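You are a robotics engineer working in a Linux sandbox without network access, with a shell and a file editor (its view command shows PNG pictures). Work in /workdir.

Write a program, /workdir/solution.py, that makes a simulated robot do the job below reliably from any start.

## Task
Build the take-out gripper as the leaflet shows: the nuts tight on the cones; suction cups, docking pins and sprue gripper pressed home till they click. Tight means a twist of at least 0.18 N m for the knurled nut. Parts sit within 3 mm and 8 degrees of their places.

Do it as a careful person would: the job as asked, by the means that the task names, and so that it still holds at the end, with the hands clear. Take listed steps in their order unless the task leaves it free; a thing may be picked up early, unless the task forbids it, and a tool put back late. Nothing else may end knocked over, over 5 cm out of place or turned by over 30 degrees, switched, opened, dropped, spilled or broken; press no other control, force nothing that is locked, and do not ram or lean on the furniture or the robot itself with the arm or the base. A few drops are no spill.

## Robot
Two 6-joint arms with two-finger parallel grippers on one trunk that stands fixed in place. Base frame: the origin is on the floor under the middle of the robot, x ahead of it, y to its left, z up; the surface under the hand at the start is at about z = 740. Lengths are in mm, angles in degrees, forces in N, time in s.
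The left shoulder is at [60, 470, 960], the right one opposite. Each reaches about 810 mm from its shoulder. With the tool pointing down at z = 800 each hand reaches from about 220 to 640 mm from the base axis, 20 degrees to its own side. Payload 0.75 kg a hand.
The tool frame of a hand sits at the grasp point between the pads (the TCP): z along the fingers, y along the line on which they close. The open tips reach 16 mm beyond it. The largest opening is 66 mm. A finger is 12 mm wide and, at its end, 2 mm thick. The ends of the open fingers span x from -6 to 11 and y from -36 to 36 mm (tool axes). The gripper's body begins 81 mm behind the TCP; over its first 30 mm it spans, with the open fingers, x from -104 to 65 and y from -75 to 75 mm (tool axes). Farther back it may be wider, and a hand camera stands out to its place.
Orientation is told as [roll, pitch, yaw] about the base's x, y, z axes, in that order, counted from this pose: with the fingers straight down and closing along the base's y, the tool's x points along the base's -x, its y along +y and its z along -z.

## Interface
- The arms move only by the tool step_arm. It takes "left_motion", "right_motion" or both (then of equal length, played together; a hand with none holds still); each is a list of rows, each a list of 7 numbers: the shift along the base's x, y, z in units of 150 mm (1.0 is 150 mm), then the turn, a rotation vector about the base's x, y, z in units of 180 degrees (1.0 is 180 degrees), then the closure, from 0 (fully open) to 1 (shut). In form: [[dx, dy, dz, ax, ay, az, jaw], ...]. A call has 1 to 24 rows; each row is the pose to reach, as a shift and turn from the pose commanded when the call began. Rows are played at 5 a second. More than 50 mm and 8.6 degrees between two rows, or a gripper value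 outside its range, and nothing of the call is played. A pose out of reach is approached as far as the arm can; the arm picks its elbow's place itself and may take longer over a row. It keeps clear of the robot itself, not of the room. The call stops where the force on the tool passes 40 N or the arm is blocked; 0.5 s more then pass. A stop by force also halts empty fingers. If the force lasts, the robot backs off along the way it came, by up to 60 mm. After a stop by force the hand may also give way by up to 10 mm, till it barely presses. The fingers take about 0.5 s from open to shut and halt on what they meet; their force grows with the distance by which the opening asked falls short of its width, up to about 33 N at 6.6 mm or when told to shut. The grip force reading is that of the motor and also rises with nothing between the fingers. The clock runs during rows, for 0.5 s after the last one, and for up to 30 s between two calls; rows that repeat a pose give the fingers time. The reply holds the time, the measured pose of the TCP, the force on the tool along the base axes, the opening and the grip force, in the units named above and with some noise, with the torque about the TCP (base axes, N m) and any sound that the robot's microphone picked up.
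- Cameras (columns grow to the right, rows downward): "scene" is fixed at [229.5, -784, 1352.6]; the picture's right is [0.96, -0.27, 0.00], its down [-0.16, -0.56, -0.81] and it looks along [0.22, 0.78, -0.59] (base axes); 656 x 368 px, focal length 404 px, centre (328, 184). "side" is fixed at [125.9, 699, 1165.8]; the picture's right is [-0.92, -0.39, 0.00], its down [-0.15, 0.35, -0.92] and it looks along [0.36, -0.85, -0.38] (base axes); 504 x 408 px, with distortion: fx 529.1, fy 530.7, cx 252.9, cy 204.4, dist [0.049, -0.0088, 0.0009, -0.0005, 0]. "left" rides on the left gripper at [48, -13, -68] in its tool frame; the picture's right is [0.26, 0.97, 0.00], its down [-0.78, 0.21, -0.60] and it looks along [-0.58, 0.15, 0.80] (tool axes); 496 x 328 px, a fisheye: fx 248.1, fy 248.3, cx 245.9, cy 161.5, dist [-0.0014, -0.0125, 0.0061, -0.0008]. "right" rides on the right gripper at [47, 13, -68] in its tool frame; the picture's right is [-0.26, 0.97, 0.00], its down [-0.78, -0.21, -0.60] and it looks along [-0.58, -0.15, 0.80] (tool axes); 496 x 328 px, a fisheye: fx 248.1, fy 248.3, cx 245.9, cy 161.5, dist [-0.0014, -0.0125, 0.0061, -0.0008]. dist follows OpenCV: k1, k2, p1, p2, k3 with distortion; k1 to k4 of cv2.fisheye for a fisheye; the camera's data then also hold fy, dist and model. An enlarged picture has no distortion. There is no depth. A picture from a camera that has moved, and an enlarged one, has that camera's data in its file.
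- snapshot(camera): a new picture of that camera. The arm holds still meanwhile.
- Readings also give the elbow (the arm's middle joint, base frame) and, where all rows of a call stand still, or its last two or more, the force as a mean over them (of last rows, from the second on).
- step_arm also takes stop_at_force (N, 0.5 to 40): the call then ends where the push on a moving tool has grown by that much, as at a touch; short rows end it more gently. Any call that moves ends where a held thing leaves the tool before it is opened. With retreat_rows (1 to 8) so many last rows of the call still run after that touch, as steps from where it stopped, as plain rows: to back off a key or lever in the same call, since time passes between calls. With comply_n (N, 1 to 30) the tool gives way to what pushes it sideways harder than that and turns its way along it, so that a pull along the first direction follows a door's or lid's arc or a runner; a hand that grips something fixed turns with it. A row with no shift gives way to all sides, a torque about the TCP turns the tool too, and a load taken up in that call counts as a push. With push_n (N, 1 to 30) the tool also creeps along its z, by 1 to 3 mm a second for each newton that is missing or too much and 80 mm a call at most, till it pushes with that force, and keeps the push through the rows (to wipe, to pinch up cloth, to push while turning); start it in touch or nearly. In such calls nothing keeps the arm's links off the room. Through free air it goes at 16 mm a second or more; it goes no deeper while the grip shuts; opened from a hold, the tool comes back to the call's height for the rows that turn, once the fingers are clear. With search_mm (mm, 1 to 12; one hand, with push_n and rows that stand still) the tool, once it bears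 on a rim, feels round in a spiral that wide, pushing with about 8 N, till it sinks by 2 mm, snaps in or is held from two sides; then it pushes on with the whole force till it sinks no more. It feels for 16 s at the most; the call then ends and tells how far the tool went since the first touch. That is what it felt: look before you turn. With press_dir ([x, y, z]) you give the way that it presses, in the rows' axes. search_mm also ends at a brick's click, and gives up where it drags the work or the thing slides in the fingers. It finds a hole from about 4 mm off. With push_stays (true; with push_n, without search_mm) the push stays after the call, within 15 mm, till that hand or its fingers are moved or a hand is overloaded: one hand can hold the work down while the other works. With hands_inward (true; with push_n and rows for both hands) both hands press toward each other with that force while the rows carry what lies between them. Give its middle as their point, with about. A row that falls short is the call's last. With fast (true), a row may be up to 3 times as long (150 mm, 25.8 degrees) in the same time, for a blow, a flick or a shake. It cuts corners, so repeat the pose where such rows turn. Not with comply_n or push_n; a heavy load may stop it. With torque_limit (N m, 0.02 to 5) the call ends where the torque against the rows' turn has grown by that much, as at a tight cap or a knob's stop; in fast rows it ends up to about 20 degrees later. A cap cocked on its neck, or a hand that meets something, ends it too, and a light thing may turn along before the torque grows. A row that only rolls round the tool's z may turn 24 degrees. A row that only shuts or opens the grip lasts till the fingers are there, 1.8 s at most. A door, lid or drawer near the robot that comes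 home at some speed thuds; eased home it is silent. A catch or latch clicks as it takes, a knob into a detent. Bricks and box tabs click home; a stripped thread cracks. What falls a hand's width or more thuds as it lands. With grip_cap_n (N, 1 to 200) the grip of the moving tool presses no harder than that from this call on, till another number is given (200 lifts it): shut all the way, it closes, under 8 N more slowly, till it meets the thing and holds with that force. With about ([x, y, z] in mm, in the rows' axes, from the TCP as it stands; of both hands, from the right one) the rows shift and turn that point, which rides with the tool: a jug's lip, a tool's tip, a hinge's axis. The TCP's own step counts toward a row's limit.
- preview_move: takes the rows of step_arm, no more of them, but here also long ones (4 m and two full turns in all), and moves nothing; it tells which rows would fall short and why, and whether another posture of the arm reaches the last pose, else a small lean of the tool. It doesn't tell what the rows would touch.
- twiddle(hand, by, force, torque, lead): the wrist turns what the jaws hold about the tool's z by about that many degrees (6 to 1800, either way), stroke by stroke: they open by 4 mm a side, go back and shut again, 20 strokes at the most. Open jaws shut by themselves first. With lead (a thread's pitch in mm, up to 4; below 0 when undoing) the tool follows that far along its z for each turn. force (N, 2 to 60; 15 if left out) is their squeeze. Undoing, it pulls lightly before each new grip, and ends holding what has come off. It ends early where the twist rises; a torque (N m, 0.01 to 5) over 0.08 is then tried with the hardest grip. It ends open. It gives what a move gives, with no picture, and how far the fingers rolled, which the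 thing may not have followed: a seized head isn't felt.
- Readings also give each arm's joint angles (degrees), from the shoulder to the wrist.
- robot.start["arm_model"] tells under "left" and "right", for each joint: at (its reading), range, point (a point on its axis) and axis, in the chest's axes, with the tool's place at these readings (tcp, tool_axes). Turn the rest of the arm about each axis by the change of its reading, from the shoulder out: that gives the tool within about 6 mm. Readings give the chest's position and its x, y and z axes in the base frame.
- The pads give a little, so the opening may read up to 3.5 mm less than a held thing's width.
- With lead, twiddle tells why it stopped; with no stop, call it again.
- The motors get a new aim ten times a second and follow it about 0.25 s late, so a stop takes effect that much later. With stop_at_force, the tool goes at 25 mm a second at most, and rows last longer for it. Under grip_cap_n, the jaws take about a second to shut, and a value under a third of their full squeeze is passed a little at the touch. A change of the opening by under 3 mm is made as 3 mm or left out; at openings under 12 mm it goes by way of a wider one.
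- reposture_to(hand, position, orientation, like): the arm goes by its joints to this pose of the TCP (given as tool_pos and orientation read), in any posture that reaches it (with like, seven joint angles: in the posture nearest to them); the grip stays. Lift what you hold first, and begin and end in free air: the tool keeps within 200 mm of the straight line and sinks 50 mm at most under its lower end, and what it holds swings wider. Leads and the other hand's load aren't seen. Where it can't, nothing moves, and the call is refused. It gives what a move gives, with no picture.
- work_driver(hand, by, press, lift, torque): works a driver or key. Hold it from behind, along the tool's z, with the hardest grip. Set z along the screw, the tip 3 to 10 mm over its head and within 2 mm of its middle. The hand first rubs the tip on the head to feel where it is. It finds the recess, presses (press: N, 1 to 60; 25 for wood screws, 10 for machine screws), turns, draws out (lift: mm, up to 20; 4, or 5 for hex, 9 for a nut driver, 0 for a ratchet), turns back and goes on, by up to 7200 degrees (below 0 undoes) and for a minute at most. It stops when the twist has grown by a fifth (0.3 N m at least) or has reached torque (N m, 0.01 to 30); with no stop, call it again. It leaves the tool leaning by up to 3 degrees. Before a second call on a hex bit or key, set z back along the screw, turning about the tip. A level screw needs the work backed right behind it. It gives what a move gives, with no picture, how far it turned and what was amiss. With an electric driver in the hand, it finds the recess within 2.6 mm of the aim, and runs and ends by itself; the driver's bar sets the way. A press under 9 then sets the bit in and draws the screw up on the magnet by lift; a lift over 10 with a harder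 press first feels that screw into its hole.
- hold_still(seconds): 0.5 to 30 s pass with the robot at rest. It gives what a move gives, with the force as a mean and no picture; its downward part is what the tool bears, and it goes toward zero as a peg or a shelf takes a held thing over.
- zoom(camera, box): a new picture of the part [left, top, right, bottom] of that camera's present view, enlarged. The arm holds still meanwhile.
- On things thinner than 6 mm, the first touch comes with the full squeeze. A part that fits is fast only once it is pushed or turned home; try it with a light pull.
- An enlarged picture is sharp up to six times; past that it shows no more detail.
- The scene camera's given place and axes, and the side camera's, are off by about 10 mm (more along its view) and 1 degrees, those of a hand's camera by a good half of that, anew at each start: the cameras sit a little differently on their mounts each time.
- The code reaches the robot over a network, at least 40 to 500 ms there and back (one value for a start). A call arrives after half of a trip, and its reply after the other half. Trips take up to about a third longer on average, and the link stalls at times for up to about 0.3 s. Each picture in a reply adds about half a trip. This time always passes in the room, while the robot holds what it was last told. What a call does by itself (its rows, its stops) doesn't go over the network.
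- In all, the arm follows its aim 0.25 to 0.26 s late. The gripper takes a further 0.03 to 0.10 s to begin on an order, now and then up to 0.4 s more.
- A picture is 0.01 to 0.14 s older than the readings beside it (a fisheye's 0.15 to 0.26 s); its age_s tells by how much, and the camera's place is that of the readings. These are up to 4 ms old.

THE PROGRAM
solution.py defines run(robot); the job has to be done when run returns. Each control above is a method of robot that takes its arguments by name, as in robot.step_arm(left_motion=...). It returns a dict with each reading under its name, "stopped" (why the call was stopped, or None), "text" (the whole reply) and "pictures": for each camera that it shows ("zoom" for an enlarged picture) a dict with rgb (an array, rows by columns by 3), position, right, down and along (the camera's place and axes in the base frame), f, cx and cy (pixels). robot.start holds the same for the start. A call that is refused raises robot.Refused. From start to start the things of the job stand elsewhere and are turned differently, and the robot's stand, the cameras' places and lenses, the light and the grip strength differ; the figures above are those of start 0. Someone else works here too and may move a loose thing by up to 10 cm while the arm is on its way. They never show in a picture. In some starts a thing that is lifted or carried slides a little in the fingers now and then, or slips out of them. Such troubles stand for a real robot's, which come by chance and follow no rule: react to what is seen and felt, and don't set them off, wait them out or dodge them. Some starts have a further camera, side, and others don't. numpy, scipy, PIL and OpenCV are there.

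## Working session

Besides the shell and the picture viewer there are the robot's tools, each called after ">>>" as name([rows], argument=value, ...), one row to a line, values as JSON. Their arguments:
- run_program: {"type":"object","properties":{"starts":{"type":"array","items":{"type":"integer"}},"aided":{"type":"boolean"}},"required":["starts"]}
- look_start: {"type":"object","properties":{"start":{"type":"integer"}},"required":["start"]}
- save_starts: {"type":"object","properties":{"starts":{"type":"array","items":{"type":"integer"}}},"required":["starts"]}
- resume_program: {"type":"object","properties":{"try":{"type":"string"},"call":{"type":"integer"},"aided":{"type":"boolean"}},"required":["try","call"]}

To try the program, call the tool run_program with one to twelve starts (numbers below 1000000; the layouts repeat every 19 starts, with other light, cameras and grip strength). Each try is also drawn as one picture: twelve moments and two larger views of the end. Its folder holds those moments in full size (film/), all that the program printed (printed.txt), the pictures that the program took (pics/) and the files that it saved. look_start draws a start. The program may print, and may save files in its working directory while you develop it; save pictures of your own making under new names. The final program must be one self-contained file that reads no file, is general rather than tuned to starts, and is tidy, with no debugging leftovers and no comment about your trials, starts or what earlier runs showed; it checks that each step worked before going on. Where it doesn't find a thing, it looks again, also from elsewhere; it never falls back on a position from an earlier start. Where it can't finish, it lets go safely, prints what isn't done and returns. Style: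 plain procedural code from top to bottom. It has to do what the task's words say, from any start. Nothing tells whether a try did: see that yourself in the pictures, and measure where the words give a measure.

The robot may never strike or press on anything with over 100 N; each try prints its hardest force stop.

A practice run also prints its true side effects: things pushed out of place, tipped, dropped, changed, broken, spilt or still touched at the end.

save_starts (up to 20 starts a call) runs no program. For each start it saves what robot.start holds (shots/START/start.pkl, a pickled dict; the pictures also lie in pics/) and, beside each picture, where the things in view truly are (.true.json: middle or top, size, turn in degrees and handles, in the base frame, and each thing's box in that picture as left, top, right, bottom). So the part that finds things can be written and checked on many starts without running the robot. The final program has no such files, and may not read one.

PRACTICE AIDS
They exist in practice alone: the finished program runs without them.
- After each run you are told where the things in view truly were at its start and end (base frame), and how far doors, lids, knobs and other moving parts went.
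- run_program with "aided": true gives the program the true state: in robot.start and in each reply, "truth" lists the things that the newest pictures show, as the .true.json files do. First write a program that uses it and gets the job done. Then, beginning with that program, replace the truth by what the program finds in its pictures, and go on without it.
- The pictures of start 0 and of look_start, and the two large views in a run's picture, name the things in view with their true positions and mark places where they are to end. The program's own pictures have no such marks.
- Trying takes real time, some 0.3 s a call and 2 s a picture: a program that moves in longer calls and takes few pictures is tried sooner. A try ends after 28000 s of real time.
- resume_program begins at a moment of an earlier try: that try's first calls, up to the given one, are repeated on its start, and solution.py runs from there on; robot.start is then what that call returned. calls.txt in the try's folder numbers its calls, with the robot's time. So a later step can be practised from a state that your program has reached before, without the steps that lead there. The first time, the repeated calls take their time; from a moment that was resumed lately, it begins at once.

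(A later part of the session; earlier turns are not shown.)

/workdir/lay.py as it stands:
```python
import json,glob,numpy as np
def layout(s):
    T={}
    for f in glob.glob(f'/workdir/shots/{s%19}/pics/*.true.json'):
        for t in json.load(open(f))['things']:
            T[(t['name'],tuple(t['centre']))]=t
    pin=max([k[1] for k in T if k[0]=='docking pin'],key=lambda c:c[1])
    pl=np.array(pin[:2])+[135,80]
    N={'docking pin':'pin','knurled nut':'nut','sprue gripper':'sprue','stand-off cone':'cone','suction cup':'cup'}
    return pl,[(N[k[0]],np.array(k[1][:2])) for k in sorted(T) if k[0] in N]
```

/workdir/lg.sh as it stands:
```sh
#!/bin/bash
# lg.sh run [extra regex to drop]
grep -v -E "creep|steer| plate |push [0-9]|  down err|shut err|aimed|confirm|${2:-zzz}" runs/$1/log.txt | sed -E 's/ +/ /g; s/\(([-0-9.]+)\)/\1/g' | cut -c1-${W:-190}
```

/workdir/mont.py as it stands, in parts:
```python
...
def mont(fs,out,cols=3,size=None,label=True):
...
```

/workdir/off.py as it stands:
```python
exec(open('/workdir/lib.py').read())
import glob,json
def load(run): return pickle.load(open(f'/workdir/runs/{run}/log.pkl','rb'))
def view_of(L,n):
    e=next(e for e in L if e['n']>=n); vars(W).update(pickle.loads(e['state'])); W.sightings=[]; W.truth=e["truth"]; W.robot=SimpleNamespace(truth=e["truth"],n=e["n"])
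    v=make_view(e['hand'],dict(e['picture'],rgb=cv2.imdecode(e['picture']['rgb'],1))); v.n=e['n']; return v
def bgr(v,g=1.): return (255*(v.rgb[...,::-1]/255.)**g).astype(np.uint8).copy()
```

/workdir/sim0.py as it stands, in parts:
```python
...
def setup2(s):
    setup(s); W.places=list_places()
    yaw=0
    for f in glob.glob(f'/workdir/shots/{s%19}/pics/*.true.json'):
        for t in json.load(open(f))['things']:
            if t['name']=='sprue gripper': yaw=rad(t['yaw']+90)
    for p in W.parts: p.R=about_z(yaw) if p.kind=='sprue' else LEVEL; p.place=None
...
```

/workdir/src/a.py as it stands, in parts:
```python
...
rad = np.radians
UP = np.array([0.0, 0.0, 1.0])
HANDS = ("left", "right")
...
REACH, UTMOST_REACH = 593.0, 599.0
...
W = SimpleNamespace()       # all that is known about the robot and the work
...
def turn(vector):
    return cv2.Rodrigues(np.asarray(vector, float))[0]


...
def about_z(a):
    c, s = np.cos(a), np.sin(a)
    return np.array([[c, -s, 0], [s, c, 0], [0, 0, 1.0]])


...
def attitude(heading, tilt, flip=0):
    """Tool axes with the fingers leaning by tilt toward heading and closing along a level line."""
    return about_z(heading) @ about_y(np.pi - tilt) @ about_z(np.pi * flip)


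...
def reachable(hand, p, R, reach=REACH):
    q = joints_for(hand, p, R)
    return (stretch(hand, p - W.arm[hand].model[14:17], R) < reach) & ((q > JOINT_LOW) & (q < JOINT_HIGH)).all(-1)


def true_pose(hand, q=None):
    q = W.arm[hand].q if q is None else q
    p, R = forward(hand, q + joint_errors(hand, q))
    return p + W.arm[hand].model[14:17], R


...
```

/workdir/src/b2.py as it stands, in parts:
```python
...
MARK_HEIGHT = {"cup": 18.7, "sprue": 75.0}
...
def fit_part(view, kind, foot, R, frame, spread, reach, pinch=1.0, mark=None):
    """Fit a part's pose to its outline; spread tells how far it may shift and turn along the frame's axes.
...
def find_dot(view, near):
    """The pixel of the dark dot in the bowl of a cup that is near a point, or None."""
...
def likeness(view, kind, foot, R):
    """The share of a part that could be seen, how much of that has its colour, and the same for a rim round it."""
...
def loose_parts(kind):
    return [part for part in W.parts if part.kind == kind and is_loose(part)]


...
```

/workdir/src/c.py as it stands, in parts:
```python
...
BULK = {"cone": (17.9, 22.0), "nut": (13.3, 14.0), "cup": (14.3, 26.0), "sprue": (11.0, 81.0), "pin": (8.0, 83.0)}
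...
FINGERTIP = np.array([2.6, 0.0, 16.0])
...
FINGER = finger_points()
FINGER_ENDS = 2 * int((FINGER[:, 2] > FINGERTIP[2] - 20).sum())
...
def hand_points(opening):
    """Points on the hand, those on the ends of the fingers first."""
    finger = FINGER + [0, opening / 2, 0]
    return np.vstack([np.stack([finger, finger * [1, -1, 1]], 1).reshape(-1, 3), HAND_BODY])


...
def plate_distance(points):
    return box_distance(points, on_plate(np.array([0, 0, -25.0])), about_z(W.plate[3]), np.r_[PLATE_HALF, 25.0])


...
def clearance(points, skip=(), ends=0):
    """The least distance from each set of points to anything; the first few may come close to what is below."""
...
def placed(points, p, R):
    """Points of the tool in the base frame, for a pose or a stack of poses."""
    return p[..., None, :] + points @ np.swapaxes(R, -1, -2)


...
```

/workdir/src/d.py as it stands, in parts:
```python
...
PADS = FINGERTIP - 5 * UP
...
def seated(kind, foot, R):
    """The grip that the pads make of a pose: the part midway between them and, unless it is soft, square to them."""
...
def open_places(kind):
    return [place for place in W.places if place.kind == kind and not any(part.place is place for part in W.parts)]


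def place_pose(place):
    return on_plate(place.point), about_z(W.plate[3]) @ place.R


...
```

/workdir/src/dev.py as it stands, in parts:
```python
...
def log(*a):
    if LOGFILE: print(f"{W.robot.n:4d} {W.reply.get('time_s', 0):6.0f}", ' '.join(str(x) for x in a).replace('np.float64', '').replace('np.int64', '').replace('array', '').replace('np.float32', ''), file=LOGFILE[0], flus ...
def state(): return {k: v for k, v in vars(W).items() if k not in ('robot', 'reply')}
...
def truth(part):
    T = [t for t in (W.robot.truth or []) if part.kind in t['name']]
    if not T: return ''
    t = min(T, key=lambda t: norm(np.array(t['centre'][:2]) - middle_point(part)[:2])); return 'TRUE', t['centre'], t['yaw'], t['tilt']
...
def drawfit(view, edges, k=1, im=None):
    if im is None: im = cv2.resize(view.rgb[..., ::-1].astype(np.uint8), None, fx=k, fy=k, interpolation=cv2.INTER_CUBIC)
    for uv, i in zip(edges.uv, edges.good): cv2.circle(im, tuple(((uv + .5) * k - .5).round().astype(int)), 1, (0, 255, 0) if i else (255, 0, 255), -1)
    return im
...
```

```bash
cd /workdir; W=170 ./lg.sh 020_start104 'stroke|grip |entering|sunk|lowered|in place' | cut -c1-170 | head -120
```

```text
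 48 102 new cone [397.7 77.8 751. ] [ 0. -0. 1.] 0.87 ('TRUE', [398.0, 73.0, 751.0], -40.0, 0)
 48 102 new nut [418.8 140.1 747. ] [-0. 0. 1.] 1.0 ('TRUE', [419.0, 135.0, 747.0], -11.0, 0)
 48 102 new nut [589.5 104.5 747. ] [-0. 0. 1.] 0.48 ('TRUE', [592.0, 101.0, 747.0], -130.0, 0)
 48 102 new cup [351.3 -66.6 753. ] [0. 0. 1.] 0.46 ('TRUE', [351.0, -72.0, 753.0], 30.0, 0)
 48 102 new cup [ 467.6 -241.1 753. ] [0. 0. 1.] 0.74 ('TRUE', [467.0, -246.0, 753.0], -136.0, 0)
 48 102 new cup [ 587.2 -187.5 753. ] [-0. -0. 1.] 0.43 ('TRUE', [587.0, -193.0, 753.0], -101.0, 0)
 48 102 new cone [345.4 164.8 751. ] [ 0. -0. 1.] 0.52 ('TRUE', [346.0, 161.0, 751.0], 7.0, 0)
 48 102 new nut [ 597.2 -103.5 747. ] [ 0. -0. 1.] 0.5 ('TRUE', [597.0, -109.0, 747.0], -126.0, 0)
 48 102 new cone [476.8 192.7 751. ] [-0. -0. 1.] 0.91 ('TRUE', [478.0, 189.0, 751.0], -124.0, 0)
 48 102 new nut [408.3 213. 747. ] [ 0. -0. 1.] 0.65 ('TRUE', [408.0, 209.0, 747.0], -37.0, 0)
 48 102 new sprue [328. 68.1 775. ] [ 0. -0. 1.] 0.88 ('TRUE', [328.0, 62.0, 780.0], -106.0, 0)
 48 102 new pin [ 370.3 -195.9 793. ] [0. 0. 1.] 0.97 ('TRUE', [370.0, -200.0, 786.0], -90.0, 0)
 48 102 new pin [ 370.5 -136.6 793. ] [0. 0. 1.] 0.55 ('TRUE', [370.0, -140.0, 786.0], -90.0, 0)
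 48 102 new cup [ 478. -391.8 753. ] [-0. 0. 1.] 0.91 ('TRUE', [477.0, -398.0, 753.0], 16.0, 0)
 48 102 new cone [418.7 365.2 751. ] [ 0. -0. 1.] 1.0 ('TRUE', [423.0, 359.0, 751.0], 72.0, 0)
 48 102 CHECKPOINT survey
 48 102 plan cone [476.6 195.9 740. ] [-0. -0. 1.] [-42. 43.5 0. ] left score -1.7 shift None z [ 0.2 -0.1 -1. ] (([-42. , 43.5, 0. ]), ([0., 0., 1.]))
 51 117 inspect cone [474.1 194.7 740. ] (([-0., 0., 0.]), 0.92, 2.0, 1.0, 0.93, 0.07) ('TRUE', [478.0, 189.0, 751.0], -124.0, 0)
 62 130 inhand cone [ 4.3 -0. 19. ] (([-0.9, 0.5, 2.1]), ([-0. , -1.1, 0. ]), 0.92, 97) None
 64 135 inhand cone [ 3.4 0.5 21.1] (([-0.1, -0. , 0.1]), ([ 0.1, -0.2, -0. ]), 0.81, 97) None
 83 160 plan cone [344.2 163.8 740. ] [ 0. -0. 1.] [42. 43.5 0. ] left score -3.3 shift None z [-0.6 -0.2 -0.8] (([42. , 43.5, 0. ]), ([0., 0., 1.]))
 86 169 inspect cone [342.9 164.9 740. ] (([-0., -0., 0.]), 0.89, 2.0, 1.0, 0.77, 0.03) ('TRUE', [346.0, 161.0, 751.0], 7.0, 0)
 98 183 inhand cone [ 9.2 0. 18.8] (([-0.1, 0.4, 1.7]), ([-0.1, -0.3, 0.1]), 0.73, 22) None
 98 183 INHAND other [-0.1 0.4 1.5] [-0.2 -0.3 0.1] 0.98 ('TRUE', [347.0, 160.0, 797.0], 7.0, 0)
 101 190 inhand cone [ 9.1 0.4 20.3] (([0.1, 0.1, 0.5]), ([-0., 0., 0.]), 0.82, 49) None
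 117 210 plan cone [418.7 365.2 740. ] [ 0. -0. 1.] [-42. -43.5 0. ] left score -3.7 shift None z [-0.6 0.2 -0.8] (([-42. , -43.5, 0. ]), ([0., 0., 1.]))
 120 218 inspect cone [416.9 364.2 740. ] (([0., 0., 0.]), 0.95, 1.7, 1.0, 0.89, 0.02) ('TRUE', [423.0, 359.0, 751.0], 72.0, 0)
 130 229 inhand cone [-2.6 0. 18.5] (([-0.8, 0.4, 2.8]), ([0.2, 0.3, 0.2]), 0.86, 79) None
 133 240 inhand cone [-3.3 0.4 21.3] (([-0.6, -0. , -0.3]), ([-0.1, -0.3, -0.1]), 0.83, 67) None
 150 263 plan cone [395.3 78.3 740. ] [ 0. -0. 1.] [ 42. -43.5 0. ] right score -5.3 shift None z [ 0.3 0.1 -0.9] (([ 42. , -43.5, 0. ]), ([0., 0., 1.]))
 157 288 inspect cone [397.2 77.8 740. ] (([-0., 0., 0.]), 0.85, 2.1, 1.0, 0.88, 0.07) ('TRUE', [398.0, 73.0, 751.0], -40.0, 0)
 167 301 inhand cone [-1.3 0. 20. ] (([ 1.6, -0.6, 1.6]), ([-0.3, -1.8, -0.1]), 0.82, 67) None
 171 317 inhand cone [ 0.4 -0.6 21.6] (([-0.1, 0. , -0.3]), ([ 0.1, -0.3, 0. ]), 0.81, 75) None
 188 338 CHECKPOINT cone
 188 338 plan nut [404.9 214.4 740. ] [ 0. -0. 1.] [-42. 43.5 22. ] left score -1.8 shift None z [ 0.3 0.1 -0.9] (([-42. , 43.5, 22. ]), ([0., 0., 1.]))
 192 350 inspect nut [403.5 213.3 740. ] (([ 0., -0., 0.]), 1.0, 2.1, 1.0, 0.96, 0.0) ('TRUE', [408.0, 209.0, 747.0], -37.0, 0)
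 202 361 inhand nut [ 5.5 -0. 18.5] (([-0.4, 0.5, 1.9]), ([-0.2, 0.6, 0.1]), 0.88, 58) None
 204 366 inhand nut [ 5.1 0.5 20.4] (([ 0.1, -0.1, 0.1]), ([ 0.1, 0.1, -0. ]), 0.89, 56) None
 221 385 tighten right [-15. 110. 120.]
 318 644 !! [] stopped in row 4 (right hand): the torque grew by the amount asked; the commanded pose is now the measured one
 336 668 twists [-0.06, 0.23, 0.3] 0.1
 338 671 plan nut [585. 108.5 740. ] [-0. 0. 1.] [42. 43.5 22. ] left score -3.0 shift None z [ 0.3 -0.5 -0.8] (([42. , 43.5, 22. ]), ([0., 0., 1.]))
 341 682 inspect nut [587.4 109.2 740. ] (([ 0., -0., 0.]), 0.64, 2.2, 1.0, 0.93, 0.0) ('TRUE', [592.0, 101.0, 747.0], -130.0, 0)
 352 694 inhand nut [ 5.7 0. 20.3] (([-1.8, 0.5, 3.5]), ([-0. , 0.3, 0. ]), 0.95, 59) None
 354 699 inhand nut [ 3.9 0.5 23.8] (([-0.1, -0. , 0.4]), ([-0. , -0.2, 0. ]), 0.95, 56) None
 369 716 tighten right [-33. 80. 70.]
 534 1035 twists [0.28, 0.1, 0.1] 0.08499999999999999
 536 1037 plan nut [414.2 140.6 740. ] [-0. 0. 1.] [-42. -43.5 22. ] left score -3.3 shift None z [-0.6 -0.2 -0.8] (([-42. , -43.5, 22. ]), ([0., 0., 1.]))
 540 1052 inspect nut [416.7 141.4 740. ] (([-0., -0., 0.]), 0.77, 2.4, 1.0, 0.9, 0.0) ('TRUE', [419.0, 135.0, 747.0], -11.0, 0)
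 550 1063 inhand nut [ 8. -0. 18.4] (([-0.3, 0.1, 1.9]), ([ 0. , 0.4, -0. ]), 0.9, 46) None
 553 1071 inhand nut [ 7.7 0.1 20.3] (([-0.2, 0.2, 0.5]), ([-0.1, -0.4, 0.1]), 0.97, 59) None
 569 1089 tighten right [ -0. 180. 300.]
 641 1218 !! [] stopped in row 10 (right hand): the torque grew by the amount asked; the commanded pose is now the measured one
 664 1249 twists [0.19, 0.27, 0.08] 0.11
 666 1252 plan nut [ 597. -103.1 740. ] [ 0. -0. 1.] [ 42. -43.5 22. ] right score -1.4 shift [ 40. -69.3 0. ] z [ 0.1 0.5 -0.8] False
 669 1263 new cup [351.6 -66.9 753. ] [0. 0. 1.] 0.45 ('TRUE', [351.0, -72.0, 753.0], 30.0, 0)
 669 1263 inspect nut [ 598.4 -102.2 740. ] (([ 0., -0., 0.]), 1.0, 1.3, 1.0, 0.96, 0.02) ('TRUE', [597.0, -109.0, 747.0], -126.0, 0)
 677 1286 over bore err [-0.8 -0.5 5.1] F [-5.9 -2.5 0.4] Tz 0.02 gap 0.0
 679 1288 in bore err [0.6 0.9 0. ] F [2.3 2. 3.6] Tz 0.0 gap 0.0
 680 1288 shot side
 681 1290 pressing err [ 0. 0.6 -0.4] F [0.8 1.2 5.4] Tz -0.02 gap 0.0
 682 1294 slid err [-5.8 7.7 0.7] F [-8.5 -0.3 5.9] Tz -0.06 gap 0.0
 683 1294 shot side
 685 1297 plan nut [ 632.4 -163.8 740. ] [ 0. -0. 1.] [ 42. -43.5 22. ] right score -3.0 shift None z [ 0.4 0.1 -0.9] (([ 42. , -43.5, 22. ]), ([0., 0., 1.]))
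 688 1302 inspect nut [ 631.7 -166.8 740. ] (([ 0., -0., 0.]), 1.0, 2.1, 1.0, 0.96, 0.0) ('TRUE', [631.0, -173.0, 747.0], -114.0, 0)
 700 1316 inhand nut [ 6.4 -0. 19.9] (([-0.9, -0.6, 1.6]), ([-0.1, 0.8, 0. ]), 0.86, 54) None
 702 1320 inhand nut [ 5.5 -0.6 21.6] (([ 0.1, -0.1, -0.2]), ([ 0.2, -0. , -0.1]), 0.84, 53) None
 721 1343 tighten right [-21. 100. 130.]
 811 1570 !! [] stopped in row 17 (right hand): the torque grew by the amount asked; the commanded pose is now the measured one
 832 1604 twists [0.2, 0.23, 0.01] 0.09
 834 1607 CHECKPOINT nut
 834 1607 plan sprue [327.6 67. 740. ] [ 0. -0. 1.] [ 0. 0. -12.] right score -1.1 shift None z [ 0.1 0.2 -1. ] (([ 0., 0., -12.]), ([0., 0., 1.]))
 837 1612 inspect sprue [327.7 67.7 740. ] (([ 0., -0., 0.]), 0.85, 1.6, 1.0, 0.65, 0.0) ('TRUE', [328.0, 62.0, 780.0], -106.0, 0)
 837 1612 jaws -18.0 [255.9 244.5]
 848 1626 inhand sprue [11.2 -0. 36.9] (([-0.4, -0.7, 1.7]), ([ 0.2, -0. , -0.1]), 0.91, 80) None
 848 1626 jaws 2.0 [285.1 438. ] False ('TRUE', [328.0, 64.0, 828.0], -106.0, 0)
 851 1633 inhand sprue [10.8 -0.7 38.6] (([0.1, 0. , 0. ]), ([-0. , 0.1, 0. ]), 0.85, 70) None
 851 1633 jaws -1.0 [285.7 438.3] False ('TRUE', [506.0, -62.0, 851.0], -91.0, 2)
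 872 1660 !! ['heard: snap'] None
 877 1667 CHECKPOINT sprue
 877 1667 plan cup [ 478. -391.8 740. ] [-0. 0. 1.] [-42. -43.5 46. ] right score -0.0 shift None z [ 0. -0. -1.] (([-42. , -43.5, 46. ]), ([0., 0., 1.]))
 880 1675 inspect cup [ 479.4 -392.7 740. ] (([-0., 0., 0.]), 0.97, 1.8, 1.0, 0.92, 0.0) ('TRUE', [477.0, -398.0, 753.0], 16.0, 0)
 891 1687 inhand cup [ 1.7 -0. 24.5] (([-0.3, -1.1, -0.3]), ([ 2.1, 0.1, -2.5]), 0.92, 57) [266.1 305.9]
 894 1694 inhand cup [ 1.4 -1.1 24.2] (([ 0.4, 0.3, -0.9]), ([-1.3, -1.7, -0.1]), 0.89, 59) [265.5 305.7]
 903 1710 shot side
 907 1714 inhand cup [ 1.8 -0.8 23.3] (([-0.4, -0.1, -0. ]), ([ 0.1, -1.2, -0.1]), 0.9, 54) [265.5 305.4]
 921 1729 !! ['heard: snap'] None
 926 1735 plan cup [ 467.6 -239.8 740. ] [0. 0. 1.] [-42. 43.5 46. ] right score -1.2 shift None z [ 0.2 0.1 -1. ] (([-42. , 43.5, 46. ]), ([0., 0., 1.]))
 928 1740 inspect cup [ 468.1 -240.4 740. ] (([-0., -0., 0.]), 0.89, 1.8, 1.0, 0.92, 0.0) ('TRUE', [467.0, -246.0, 753.0], -136.0, 0)
 939 1752 inhand cup [ 7.3 0.1 24.5] (([-0.5, -0.9, 1.2]), ([ 2.7, -0.4, 6.7]), 0.77, 61) [265. 301.5]
 941 1759 inhand cup [ 6.8 -0.8 25.8] (([ 0., 0., -0.]), ([1.2, 0.2, 5.7]), 0.88, 65) [265.8 301.8]
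 956 1781 shot side
 960 1785 inhand cup [ 6.9 -0.7 25.7] (([-0. , -0.1, 0.2]), ([ 3.1, -0.2, 13.9]), 0.89, 66) None
 971 1804 shot side
 975 1808 inhand cup [ 6.8 -0.8 25.9] (([-1.6, -0.2, 0.3]), ([ 1. , -5.1, -1.4]), 0.87, 62) None
 991 1826 !! ['heard: snap'] None
 996 1833 plan cup [351.6 -66.9 740. ] [0. 0. 1.] [ 42. -43.5 46. ] right score -1.4 shift None z [ 0.2 0.1 -1. ] (([ 42. , -43.5, 46. ]), ([0., 0., 1.]))
 998 1838 inspect cup [350.6 -67.2 740. ] (([0., 0., 0.]), 0.92, 1.8, 1.0, 0.88, 0.0) ('TRUE', [351.0, -72.0, 753.0], 30.0, 0)
1008 1849 inhand cup [ 5.5 0. 25.8] (([-1. , -0.1, 0.1]), ([-1.1, -1.1, 0.9]), 0.82, 60) [267. 305.3]
1010 1854 inhand cup [ 4.5 -0.1 25.9] (([-0.4, -0.1, 1.4]), ([0.5, 1.2, 2.7]), 0.89, 67) [266.8 305.2]
1020 1872 shot side
1024 1876 inhand cup [ 4.1 -0.2 27.3] (([-0.1, -0.1, 0.1]), ([ 2.6, -0.5, 8.3]), 0.88, 66) [267. 305.5]
1049 1906 !! ['heard: snap'] None
1054 1912 plan cup [ 587.5 -186.2 740. ] [-0. -0. 1.] [42. 43.5 46. ] right score -4.2 shift None z [-0.1 0.5 -0.8] (([42. , 43.5, 46. ]), ([0., 0., 1.]))
1056 1918 inspect cup [ 587.4 -186.7 740. ] (([ 0., -0., 0.]), 0.88, 2.1, 1.0, 0.81, 0.0) ('TRUE', [587.0, -193.0, 753.0], -101.0, 0)
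1065 1929 inhand cup [ 9.9 0. 22.9] (([-0.3, -0.3, 0.8]), ([-4.1, 0.2, -7. ]), 0.78, 64) None
1068 1936 inhand cup [ 9.5 -0.3 23.7] (([-0.2, -0.1, 0.1]), ([-2.3, -1.3, -1.6]), 0.78, 59) None
1091 1969 !! ['heard: snap'] None
1096 1976 CHECKPOINT cup
1096 1976 plan pin [ 370.3 -195.9 745. ] [0. 0. 1.] [ 0. -100. -13.] right score -0.0 shift None z [-0. -0. -1.] (([ 0., -100., -13.]), ([0., 0., 1.]))
1099 1983 inspect pin [ 370.8 -194.9 745. ] (([-0., -0., 0.]), 0.6, 1.6, 0.87, 0.85, 0.14) ('TRUE', [370.0, -200.0, 786.0], -90.0, 0)
1109 1996 inhand pin [ 0.9 0. 53.8] (([-1.6, -0.3, 0.6]), ([-0.2, 0. , -0. ]), 0.89, 104) None
1111 2000 inhand pin [-0.7 -0.3 54.4] (([-0.1, -0.2, 0.1]), ([0.1, 0. , 0. ]), 0.85, 112) None
1121 2016 shot side
1125 2020 inhand pin [-0.8 -0.5 54.5] (([ 0. , -0.1, 0.5]), ([0.1, 0.5, 0. ]), 0.83, 109) None
1139 2042 shot side
1143 2046 inhand pin [-0.8 -0.5 55. ] (([-0. , 0. , -0.1]), ([-0.1, -0.1, -0. ]), 0.85, 114) None
1161 2072 !! ['heard: snap'] None
1166 2079 plan pin [ 370.5 -134.8 745. ] [0. 0. 1.] [ 0. 100. -13.] left score -3.6 shift None z [ 0.1 -0.5 -0.8] (([ 0., 100., -13.]), ([0., 0., 1.]))
1171 2092 inspect pin [ 371. -135.7 745. ] (([0., 0., 0.]), 1.0, 1.6, 1.0, 0.92, 0.0) ('TRUE', [370.0, -140.0, 786.0], -90.0, 0)
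```

```bash
cd /workdir; cat lib.py; cat sim2.py; cat sim6.py; cat sim0.py | head -40
```

```text
import sys,os;sys.path.insert(0,'/workdir')
for _p in ('a','b','b2','c','d','e','f','dev'):
    _f=f'/workdir/src/{_p}.py'
    if os.path.exists(_f): exec(compile(open(_f).read(),_f,'exec'))
from lay import layout
from mont import mont
exec(open('/workdir/sim0.py').read().split("if __name__")[0])
def job(s):
    setup2(s); out=[]; t0=time.time()
    for p in W.parts: p.setbacks=0
    for kind in ('cone','nut','sprue'):
        for a,b in zip(loose_parts(kind),open_places(kind)): a.place=b; a.foot,a.R=place_pose(b)
    kind='cup'
    while open_places(kind):
        a,b=choose_pair(kind); rel=(a.foot-W.plate[:3])[:2].round()
        try: m=plan_move(a,b)
        except Trouble:
            out.append(f'FAIL {rel}'); a.place=b; a.foot,a.R=place_pose(a.place); continue
        R=m.R
        if m.shift is not None:
            out.append(f'[slide {rel} {m.hand[0]} room {m.room:.1f} by {m.shift[:2].round()}]'); a.foot=a.foot+m.shift; continue
        r=clearance(placed(hand_points(OPENING[kind]),m.p,m.R),[a],FINGER_ENDS)
        if m.place.final: a.place=m.place
        out.append(('' if m.place.final else 'relay')+f'({m.hand[0]} r{min(r,20):.0f} t{np.degrees(np.arcsin(R[2,0])):.0f}'+(f' {rel})' if r<6 else ')'))
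        a.foot,a.R=place_pose(m.place)
    return ' '.join([str(s),str(W.plate[:2])]+out+['%.0fs'%(time.time()-t0)])
if __name__=='__main__':
    from multiprocessing import Pool
    with Pool(2) as P:
        for l in P.map(job,[int(a) for a in sys.argv[1:]] or range(19),1): print(l)
exec(open('/workdir/sim0.py').read().split("if __name__")[0])
ORDER=['cone','nut','sprue','cup','pin']
def job(k):
    rng=np.random.default_rng(k); s=k%19; kind=['cup','sprue','pin','cone','cup'][k%5]
    setup2(s); t0=time.time()
    for p in W.parts: p.setbacks=0
    for kk in ORDER[:ORDER.index(kind)]:
        for a,b in zip(loose_parts(kk),open_places(kk)): a.place=b; a.foot,a.R=place_pose(b)
    a=loose_parts(kind)[0]; b=open_places(kind)[0]
    while True:
        tilt=rng.choice(REST_TILTS[kind]); R=about_z(rng.uniform(0,6.28))@about_y(rad(tilt))
        foot=np.array([rng.uniform(260,580),rng.uniform(-380,380),TABLE_Z+foot_over_floor(kind,R)])
        P=part_points(kind,foot,R)
        if clearance(P,[a],len(P))>3: break
    gap=clearance(P,[a],len(P))
    a.foot,a.R=foot,R; out=[f'{k} {kind} {tilt} {foot[:2].round()} gap {gap:.0f}']
    for _ in range(5):
        try: m=plan_move(a,b)
        except Trouble as t: out.append('FAIL'); break
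        if m.shift is not None: out.append('slide'); a.foot=a.foot+m.shift; continue
        out.append(f"{m.hand[0]} lean{np.degrees(np.arccos(-m.R[2,2])):.0f} s{m.score:.0f}->{np.degrees(np.arccos(m.place.R[2,2])):.0f}{'T' if m.place.on_table else 'F' if m.place.final else 'H'}")
        if m.place.final: break
        a.foot,a.R=place_pose(m.place)
    return ' | '.join(out+['%.0fs'%(time.time()-t0)])
if __name__=='__main__':
    from multiprocessing import Pool
    with Pool(2) as P:
        for l in P.map(job,range(int(sys.argv[1]),int(sys.argv[2])),1): print(l)
exec(open('/workdir/hard.py').read().split("def about_x")[0])
import itertools
def setup2(s):
    setup(s); W.places=list_places()
    yaw=0
    for f in glob.glob(f'/workdir/shots/{s%19}/pics/*.true.json'):
        for t in json.load(open(f))['things']:
            if t['name']=='sprue gripper': yaw=rad(t['yaw']+90)
    for p in W.parts: p.R=about_z(yaw) if p.kind=='sprue' else LEVEL; p.place=None
if __name__=='__main__':
  for s in range(19):
    setup2(s); out=[]; t0=time.time()
    for kind in ('cone','nut','sprue','cup','pin'):
        while open_places(kind):
            parts,places,memo=loose_parts(kind),open_places(kind),{}
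            M=[[plan_transfer(a,b,TIGHT,memo) for b in places] for a in parts]
            perm=max(itertools.permutations(range(len(parts))),key=lambda pm:sum(M[i][j].score if M[i][j] else -25 for i,j in enumerate(pm)))
            C=[M[i][j] for i,j in enumerate(perm) if M[i][j]]
            if C: m=max(C,key=lambda m:m.score); a,b=m.part,m.place; out.append('%s%d/%.0f'%(m.hand[0],round(np.degrees(np.arcsin(m.grip.R[2,0]))),-m.score))
            else:
                a,b=parts[0],places[perm[0]]
                pk=[h[0] for h in HANDS if any(rate_taking(h,g,a,TIGHT).max()>NEVER for g in GRIPS[kind])]; pt=[h[0] for h in HANDS if any(rate_putting(h,g,b,TIGHT).max()>NEVER for g in GRIPS[kind])]
                out.append(f"[{kind} take {''.join(pk) or '-'} put {''.join(pt) or '-'}]")
            a.place=b; a.foot,a.R=place_pose(b)
        out.append('|')
    print(s,*out,'%.0fs'%(time.time()-t0),flush=True)
```

>>> look_start(start=16)

```text
time_s: 0.0
left_tool_pos: [319.5, 152.9, 1056.1]
left_orientation: [0.9, 0.7, -0.1]
left_contact_force: [0.0, 0.0, 0.3]
left_ft_torque: [0.01, 0.01, -0.01]
left_finger_gap: 66.0
left_grip_force: 0.0
left_joint angles: [50.7, 10.7, 0.0, 77.0, 0.0, 93.5, 50.5]
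left_elbow: [131.9, 382.0, 1244.2]
right_tool_pos: [344.8, -70.0, 1018.5]
right_orientation: [-1.0, 0.8, 0.4]
right_contact_force: [0.2, -0.1, -0.7]
right_ft_torque: [-0.01, 0.02, 0.0]
right_finger_gap: 66.0
right_grip_force: 0.1
right_joint angles: [54.5, 28.8, 0.0, 56.6, 0.1, 96.0, 54.1]
right_elbow: [174.0, -310.0, 1193.8]
chest position: [-0.1, -0.1, 959.9]
chest axes: [[1.0, -0.0002, 0.0], [0.0002, 1.0, 0.0], [0.0, 0.0, 1.0]]
pictures: runs/021_start16/pics/000_scene.png, runs/021_start16/pics/000_right.png, runs/021_start16/pics/000_left.png, runs/021_start16/pics/000_side.png
```

View /workdir/runs/021_start16/pics/000_scene.png

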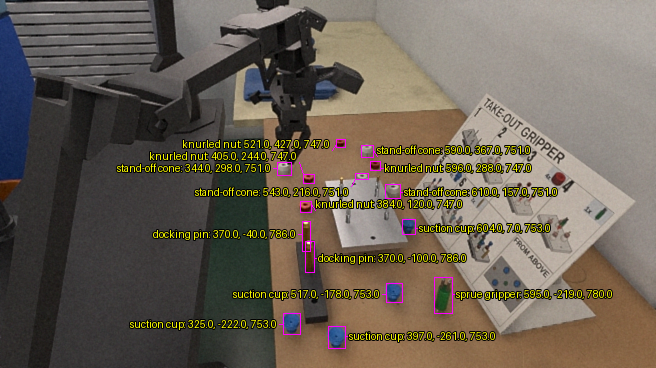

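```bash
cd /workdir; cat hard.py | head -30; python3 -c "
from lay import layout
print(layout(16))"
```

```text
exec(open('/workdir/lib.py').read())
import json,glob,itertools
def leaflet(s):
    for f in glob.glob(f'/workdir/shots/{s%19}/pics/*.true.json'):
        for t in json.load(open(f))['things']:
            if t['name']=='leaflet':
                yaw=rad(t['yaw']+90); return np.r_[np.array(t['centre'][:2])-96.5*np.array([np.cos(yaw),np.sin(yaw)]),yaw]
def setup(s):
    pl,P=layout(s); W.plate=np.array([*pl,790,0.]); W.leaflet=leaflet(s)
    if W.leaflet is None: W.leaflet=np.array([pl[0]+180,pl[1],0])
    W.parts=[SimpleNamespace(kind=k,foot=np.r_[xy,745. if k=='pin' else 740.]) for k,xy in P]
    W.arm={h:SimpleNamespace(model=np.zeros(17),held=None) for h in HANDS}
def about_x(a): return turn([a,0,0])
def search(part,mode):
    r,H=BULK[part.kind]; best=[]
    for h in HANDS:
      for hd in range(0,360,10):
        C=[];K=[]
        for tilt in range(-45,46,5):
          for roll in ((0,) if mode in('plain','high','off') else (-30,-20,-10,0,10,20,30)):
            R=about_z(rad(hd))@about_x(rad(roll))@about_y(np.pi-rad(tilt)); t=abs(rad(tilt))
            low=2.5+5.5*np.sin(t)+5*np.cos(t)
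            if mode=='tip':
                for off in ((0,0),):
                    p=part.foot+(H-1)*UP-16*R[:,2]
                    if reachable(h,p,R): C.append((p,R));K.append((h,hd,tilt,roll))
                continue
            hs={'plain':{'cone':low,'nut':low,'cup':15,'sprue':33,'pin':48},}.get(mode,{'cone':low+3,'nut':low+5,'cup':low+19,'sprue':50,'pin':62})
            for dx in ((0,) if mode in('plain','high') else (-4,0,4)):
                p=part.foot+hs[part.kind]*UP-11*R[:,2]+dx*R[:,0]
(array([505.,  40.]), [('pin', array([ 370., -100.])), ('pin', array([370., -40.])), ('nut', array([384., 120.])), ('nut', array([405., 244.])), ('nut', array([521., 427.])), ('nut', array([596., 288.])), ('sprue', array([ 595., -219.])), ('cone', array([344., 298.])), ('cone', array([543., 216.])), ('cone', array([590., 367.])), ('cone', array([610., 157.])), ('cup', array([ 325., -222.])), ('cup', array([ 397., -261.])), ('cup', array([ 517., -178.])), ('cup', array([604.,   7.]))])
```

```bash
cd /workdir; cat > sim7.py <<'EOF'
exec(open('/workdir/sim0.py').read().split("if __name__")[0])
setup2(16)
for p in W.parts: p.setbacks=0
for kind in ('cone','nut','sprue'):
    for a,b in zip(loose_parts(kind),open_places(kind)): a.place=b; a.foot,a.R=place_pose(b)
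part=[p for p in loose_parts('cup') if p.foot[0]>600][0]
print(W.leaflet)
R=np.array([attitude(h,l)@about_z(s) for h in rad(np.arange(0,360,6)) for l in rad(np.arange(20,71,4)) for s in rad(np.arange(0,360,8))])
for slope in (10,17,25,32,40):
  for opening in (33,36):
    best=[]
    Rs=R[np.abs(R[:,2,1])<np.sin(rad(slope))]
    for h in (18,22):
      for aside in (-3,0,3):
        p=part.foot+h*UP-Rs@(FINGERTIP+(aside,0,-3))
        for hand in HANDS:
            able=np.flatnonzero(reachable(hand,p+10*UP,Rs,UTMOST_REACH)&reachable(hand,p,Rs,UTMOST_REACH))
            pts=hand_points(opening)
            able=able[plate_distance(placed(pts[:2*len(FINGER):7],p[able],Rs[able])).min(-1)>-8]
            if len(able):
                room=clearance(placed(pts,p[able],Rs[able]),[part],FINGER_ENDS); k=able[room.argmax()]
                best.append((round(room.max(),1),hand,h,aside,Rs[k][:,2].round(2).tolist(),round(np.degrees(np.arcsin(Rs[k][2,1])))))
    print(slope,opening,sorted(best,reverse=True)[:2])
EOF
time python3 sim7.py | sed 's/np.float64//g'
```

```text
[685.  40.   0.]
10 33 [((-8.4), 'left', 22, 3, [0.59, -0.26, -0.77], -5), ((-8.6), 'left', 22, 0, [0.51, -0.29, -0.81], -9)]
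10 36 [((-8.0), 'left', 22, 0, [0.51, -0.29, -0.81], 7), ((-9.2), 'left', 22, 3, [0.51, -0.29, -0.81], 7)]
17 33 [((-7.8), 'left', 22, 3, [0.48, -0.35, -0.81], -14), ((-8.0), 'right', 22, 3, [0.46, 0.52, -0.72], 11)]
17 36 [((-6.4), 'left', 22, 3, [0.48, -0.35, -0.81], -14), ((-7.5), 'left', 22, 0, [0.48, -0.35, -0.81], -14)]
25 33 [((-7.8), 'left', 22, 3, [0.48, -0.35, -0.81], -18), ((-8.0), 'right', 22, 3, [0.46, 0.52, -0.72], 11)]
25 36 [((-6.4), 'left', 22, 3, [0.48, -0.35, -0.81], -14), ((-7.5), 'left', 22, 0, [0.48, -0.35, -0.81], -14)]
32 33 [((-6.4), 'right', 22, -3, [0.38, 0.52, -0.77], -27), ((-7.0), 'left', 22, 3, [0.38, -0.52, -0.77], -29)]
32 36 [((-6.4), 'left', 22, 3, [0.48, -0.35, -0.81], -14), ((-7.4), 'right', 22, -3, [0.38, 0.52, -0.77], -27)]
40 33 [((-6.4), 'right', 22, -3, [0.38, 0.52, -0.77], -27), ((-6.8), 'left', 22, 3, [0.32, -0.56, -0.77], -32)]
40 36 [((-6.4), 'left', 22, 3, [0.48, -0.35, -0.81], -14), ((-7.4), 'right', 22, -3, [0.38, 0.52, -0.77], -27)]
real	0m26.284s
user	0m31.270s
sys	0m1.873s
```

```bash
cd /workdir; for f in runs/01[3-9]*/log.txt; do awk -v f=$f '/ plan /{k=$4; pl=$0} /in bore/{if(k=="cup"){print f, substr(pl,1,150); print $0; n=7; next}} n>0{ if($0!~/creep|shot|steer/){print substr($0,1,170); n--}}' $f; done | sed -E 's/ +/ /g' | head -70
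```

```text
runs/013_start2/log.txt 792 1083 plan cup [503.2 45.2 740. ] [ 42. -43.5 46. ] left score 10.1 shift [21.2 21.2 0. ] z [-0.2 -0.6 -0.8] False
 800 1108 in bore err [1. 1.1 1.5] F [-2.4 1.6 2.3] Tz 0.0 gap 0.0
 802 1109 pressing err [ 0.2 2.5 -3.5] F [-2.1 1.8 1.3] Tz 0.01 gap 0.0
 803 1111 slid err [-2.5 2.9 -7.1] F [-9.2 3. 1.2] Tz 0.04 gap 0.0
 806 1114 plan cup [521.4 68.5 740. ] [ 42. -43.5 46. ] left score -2.8 shift None z [ 0.2 0. -1. ] [ 42. -43.5 46. ]
 808 1118 TROUBLE a cup was not where it had been seen
 809 1120 search left [521.4 68.5 740. ] [('cup', 1)]
 812 1129 search left [509. 207.8 739.6] [('cup', 1)]
 814 1131 search left [508.6 67.8 739.6] [('cup', 1)]
runs/013_start5/log.txt 968 1842 plan cup [565.5 -43.8 740. ] [42. 43.5 46. ] right score 10.4 shift [ 15. -26. 0.] z [ 0. 0.8 -0.6] False
 979 1899 in bore err [2.2 0.8 3.1] F [-5.8 -2.9 2.8] Tz 0.03 gap 0.0
 981 1901 pressing err [ 1.8 -0.9 2.4] F [6.3 3.1 0.2] Tz -0.01 gap 0.0
 982 1903 slid err [-2.2 -2.6 -9.8] F [-9. -3.6 2.2] Tz 0.01 gap 0.0
 985 1907 plan cup [586.4 -61.8 740. ] [42. 43.5 46. ] right score -4.7 shift None z [ 0.1 0.5 -0.8] [42. 43.5 46. ]
 988 1914 inspect cup [586.4 -61.8 740. ] None ('TRUE', [574.0, -46.0, 752.0], 100.0, 74)
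 990 1917 inspect cup [586.4 -61.8 740. ] (([-0.5, -3.4, -0. ]), (0.39), 1.7, (1.0), (0.53), (0.24)) ('TRUE', [574.0, -46.0, 752.0], 100.0, 74)
 999 1935 down err [1.2 1.1 4.2] F [-2.8 -1.7 -1.3] Tz 0.07 gap 38.0
 999 1935 TROUBLE the right fingers met something on their way down
```

```bash
cd /workdir; ls runs/020_start104/pics | grep -v json | tr '\n' ' ' | cut -c1-1500; grep shot runs/020_start104/log.txt; cat mont.py
```

```text
000_left.png 000_right.png 000_scene.png 000_side.png 006_zoom.png 009_zoom.png 011_zoom.png 014_zoom.png 016_zoom.png 020_zoom.png 024_zoom.png 027_zoom.png 029_zoom.png 032_zoom.png 036_zoom.png 038_zoom.png 041_zoom.png 044_zoom.png 046_zoom.png 050_zoom.png 054_zoom.png 056_zoom.png 059_zoom.png 062_zoom.png 066_zoom.png 079_zoom.png 082_zoom.png 1004_zoom.png 1006_zoom.png 1021_zoom.png 1025_zoom.png 1036_zoom.png 1040_zoom.png 104_zoom.png 1061_zoom.png 1063_zoom.png 1074_zoom.png 1076_zoom.png 1086_zoom.png 108_zoom.png 1090_zoom.png 1120_zoom.png 1122_zoom.png 1131_zoom.png 1134_zoom.png 1163_zoom.png 1166_zoom.png 1176_zoom.png 1178_zoom.png 1188_zoom.png 1192_zoom.png 1207_zoom.png 1211_zoom.png 121_zoom.png 1234_zoom.png 1239_zoom.png 1251_zoom.png 1256_zoom.png 125_zoom.png 1266_zoom.png 1270_zoom.png 1289_zoom.png 143_zoom.png 146_zoom.png 157_zoom.png 161_zoom.png 180_zoom.png 188_zoom.png 199_zoom.png 204_zoom.png 222_zoom.png 226_zoom.png 237_zoom.png 239_zoom.png 257_zoom.png 263_zoom.png 281_zoom.png 291_zoom.png 301_zoom.png 311_zoom.png 321_zoom.png 331_zoom.png 341_zoom.png 351_zoom.png 360_zoom.png 366_zoom.png 383_zoom.png 388_zoom.png 399_zoom.png 401_zoom.png 416_zoom.png 420_zoom.png 450_zoom.png 468_zoom.png 486_zoom.png 503_zoom.png 521_zoom.png 541_zoom.png 560_zoom.png 573_zoom.png 589_zoom.png 595_zoom.png 605_zoom.png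 608_zoom.png 624_zoom.png 629_zoom.png 643_zoom.png 651_zoom.png 659_zoom.png 668_zoom.png 676_zoom.png 684_zoom.png 692_zoom.pn
 680   1288    shot side
 683   1294    shot side
 903   1710    shot side
 956   1781    shot side
 971   1804    shot side
1020   1872    shot side
1121   2016    shot side
1139   2042    shot side
1197   2151    shot side
import sys,cv2,numpy as np
def mont(fs,out,cols=3,size=None,label=True):
    ims=[cv2.imread(f) if isinstance(f,str) else f for f in fs]
    if size: ims=[cv2.resize(i,(size,int(size*i.shape[0]/i.shape[1])),interpolation=cv2.INTER_AREA) for i in ims]
    H=max(i.shape[0] for i in ims);W=max(i.shape[1] for i in ims)
    o=[]
    for f,i in zip(fs,ims):
        i=cv2.copyMakeBorder(i,0,H-i.shape[0]+2,0,W-i.shape[1]+2,0)
        if label and isinstance(f,str): cv2.putText(i,f.split('/')[-1][:-4],(3,14),0,0.45,(0,255,255),1)
        o.append(i)
    while len(o)%cols:o.append(o[0]*0)
    cv2.imwrite(out,np.vstack([np.hstack(o[k:k+cols]) for k in range(0,len(o),cols)]))
if __name__=='__main__':
    mont(sys.argv[3:],'v/a.png',int(sys.argv[1]),int(sys.argv[2]) or None)
```

```bash
cd /workdir; python3 - <<'EOF'
import glob,json,cv2,numpy as np
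from mont import mont
fs=[]
for f in sorted(glob.glob('runs/020_start104/pics/*_zoom.json')):
    j=json.load(open(f))
    p=j.get('position')
    if p and p[1]>600: fs.append(f[:-5]+'.png')
print(fs)
ims=[(255*(cv2.imread(f)/255.)**0.6).astype(np.uint8) for f in fs[:6]]
mont(ims,'v/a.png',3,420)
EOF
```

```text
['runs/020_start104/pics/1021_zoom.png', 'runs/020_start104/pics/1036_zoom.png', 'runs/020_start104/pics/1086_zoom.png', 'runs/020_start104/pics/1188_zoom.png', 'runs/020_start104/pics/1207_zoom.png', 'runs/020_start104/pics/1266_zoom.png', 'runs/020_start104/pics/739_zoom.png', 'runs/020_start104/pics/742_zoom.png', 'runs/020_start104/pics/967_zoom.png']
```

View /workdir/v/a.png

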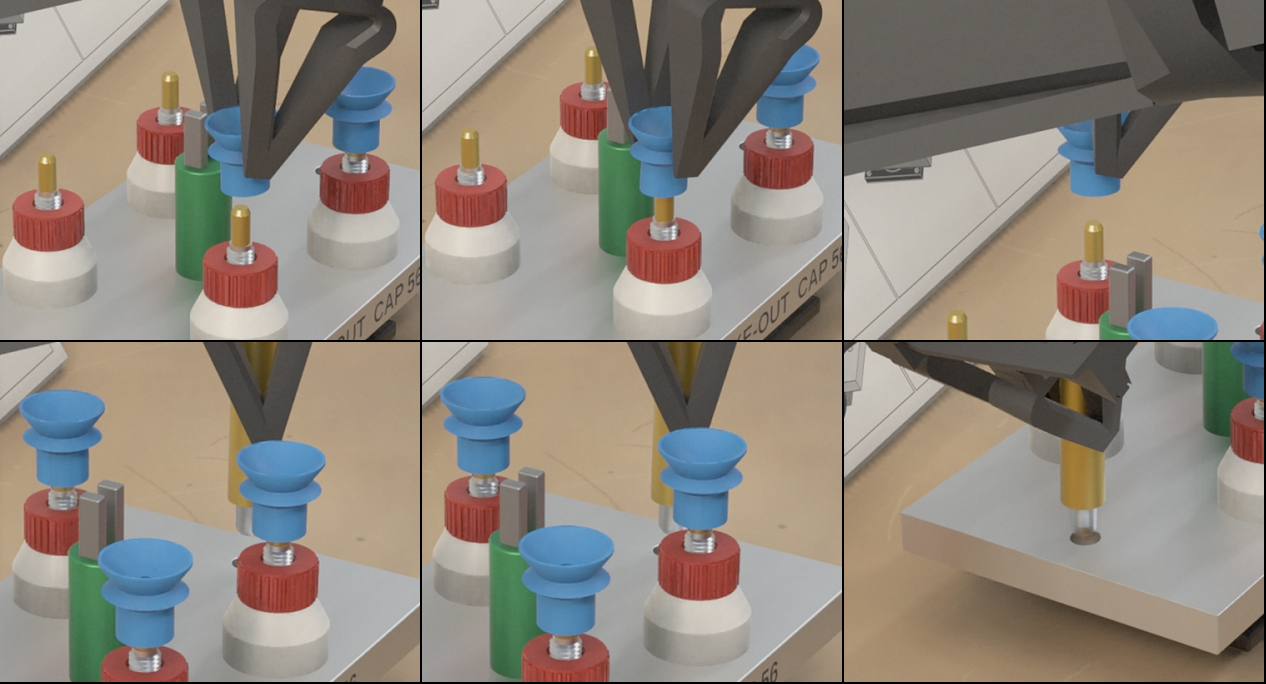

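```bash
cd /workdir; cat > ih5.py <<'EOF'
exec(open('off.py').read())
import re
def hyps(view):
    arm = W.arm[view.hand]
    kind, (p, R) = arm.held.kind, true_pose(view.hand, view.q)
    grip, soft = seated(kind, arm.grip.foot, arm.grip.R), kind == "cup"
    pinch = np.interp(arm.gap, (21.3, 25.3), (0.85, 1.0)) if soft else 1.0
    mark = find_dot(view, arm.held.foot + MARK_HEIGHT[kind] * arm.held.R[:, 2]) if soft else None
    def rate(slid, drop=0, tilt=0, roll=0):
        swing = turn(rad([roll, tilt, 0]))
        foot, axes = p + R @ (PADS + swing @ (grip.foot - PADS)) - drop * UP, R @ swing @ grip.R
        give = (4.0 if soft else 1.5 if mark is None else 6.0) * slid
        spread = [slid, 0.8, slid, rad(give if soft else 0.5), rad(give), rad(give if soft else 0.5)]
        fit = fit_part(view, kind, foot, axes, R, spread, 2.5 * slid, pinch, mark)
        if not fit: return (0,0,0,0,0,0,None)
        l=likeness(view,kind,fit.foot,fit.R)
        return (round(fit.edges.good.sum() / max(len(fit.edges.good), 30),2), int(fit.edges.good.sum()), round(float(l.inside),2), round(float(l.rim),2), round(np.degrees(np.arccos(fit.R[2,2]))), round(fit.foot[2]+fit.R[2,2]*BULK[kind][1]/2), fit)
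    first=rate(1.5)
    others = [rate(3.0, drop) for drop in range(-18, int(BULK[kind][1] / 2) + 1, 6)]
    others += [rate(3.0, drop, tilt) for drop in (0, -6) for tilt in (-45, -30, -15, 15, 30, 45)]
    others += [rate(2.0, 0, tilt, roll) for tilt in (-15, 0, 15) for roll in (-14, 14) if soft]
    return first,others
if __name__=='__main__':
  ims=[]
  for d in sorted(glob.glob('runs/019_*')+glob.glob('runs/020_*')):
    ns=[int(l.split()[0]) for l in open(d+'/log.txt') if 'INHAND' in l]
    if not ns: continue
    L=load(d[5:])
    for n in ns:
        v=view_of(L,n); first,others=hyps(v); arm=W.arm[v.hand]
        o=max(others,key=lambda e:e[0]); c=max(others,key=lambda e:e[0]+e[2]-e[3])
        print(d[5:],n,arm.held.kind,truth(arm.held)[1][2],truth(arm.held)[3],*[str(e[:-1]).replace('np.float64','') for e in (first,o,c)])
        im=bgr(v); drawfit(v,o[-1].edges,1,im); ims.append(im[150:480,100:430])
  mont(ims,'v/a.png',5,250)
EOF
python3 ih5.py
```

```text
019_start78 272 cup 802.0 72 ((0.62), 47, 0.74, 0.0, 74, 801) ((0.74), 52, 0.75, 0.0, 79, 801) ((0.74), 52, 0.75, 0.0, 79, 801)
019_start78 371 cup 887.0 2 ((0.78), 58, 0.77, 0.05, 2, 886) ((0.84), 62, 0.77, 0.04, 2, 886) ((0.84), 62, 0.77, 0.04, 2, 886)
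019_start80 167 sprue 863.0 0 ((0.71), 77, 0.61, 0.07, 0, 867) ((0.88), 95, 0.65, 0.13, 14, 864) ((0.88), 95, 0.65, 0.13, 14, 864)
020_start102 217 cone 791.0 0 ((0.48), 29, 0.78, 0.38, 1, 787) ((0.57), 37, 0.76, 0.34, 9, 784) ((0.57), 37, 0.76, 0.34, 9, 784)
020_start102 220 cone 884.0 3 ((0.59), 42, 0.85, 0.63, 0, 879) ((0.76), 54, 0.85, 0.63, 3, 881) ((0.76), 54, 0.85, 0.63, 3, 881)
020_start104 98 cone 797.0 0 ((0.93), 28, 0.68, 0.01, 0, 796) ((1.0), 30, 0.68, 0.01, 1, 796) ((1.0), 30, 0.68, 0.01, 1, 796)
020_start108 269 nut 879.0 2 ((0.74), 49, 0.95, 0.04, 0, 878) ((0.92), 61, 0.95, 0.01, 49, 880) ((0.92), 61, 0.95, 0.01, 49, 880)
```

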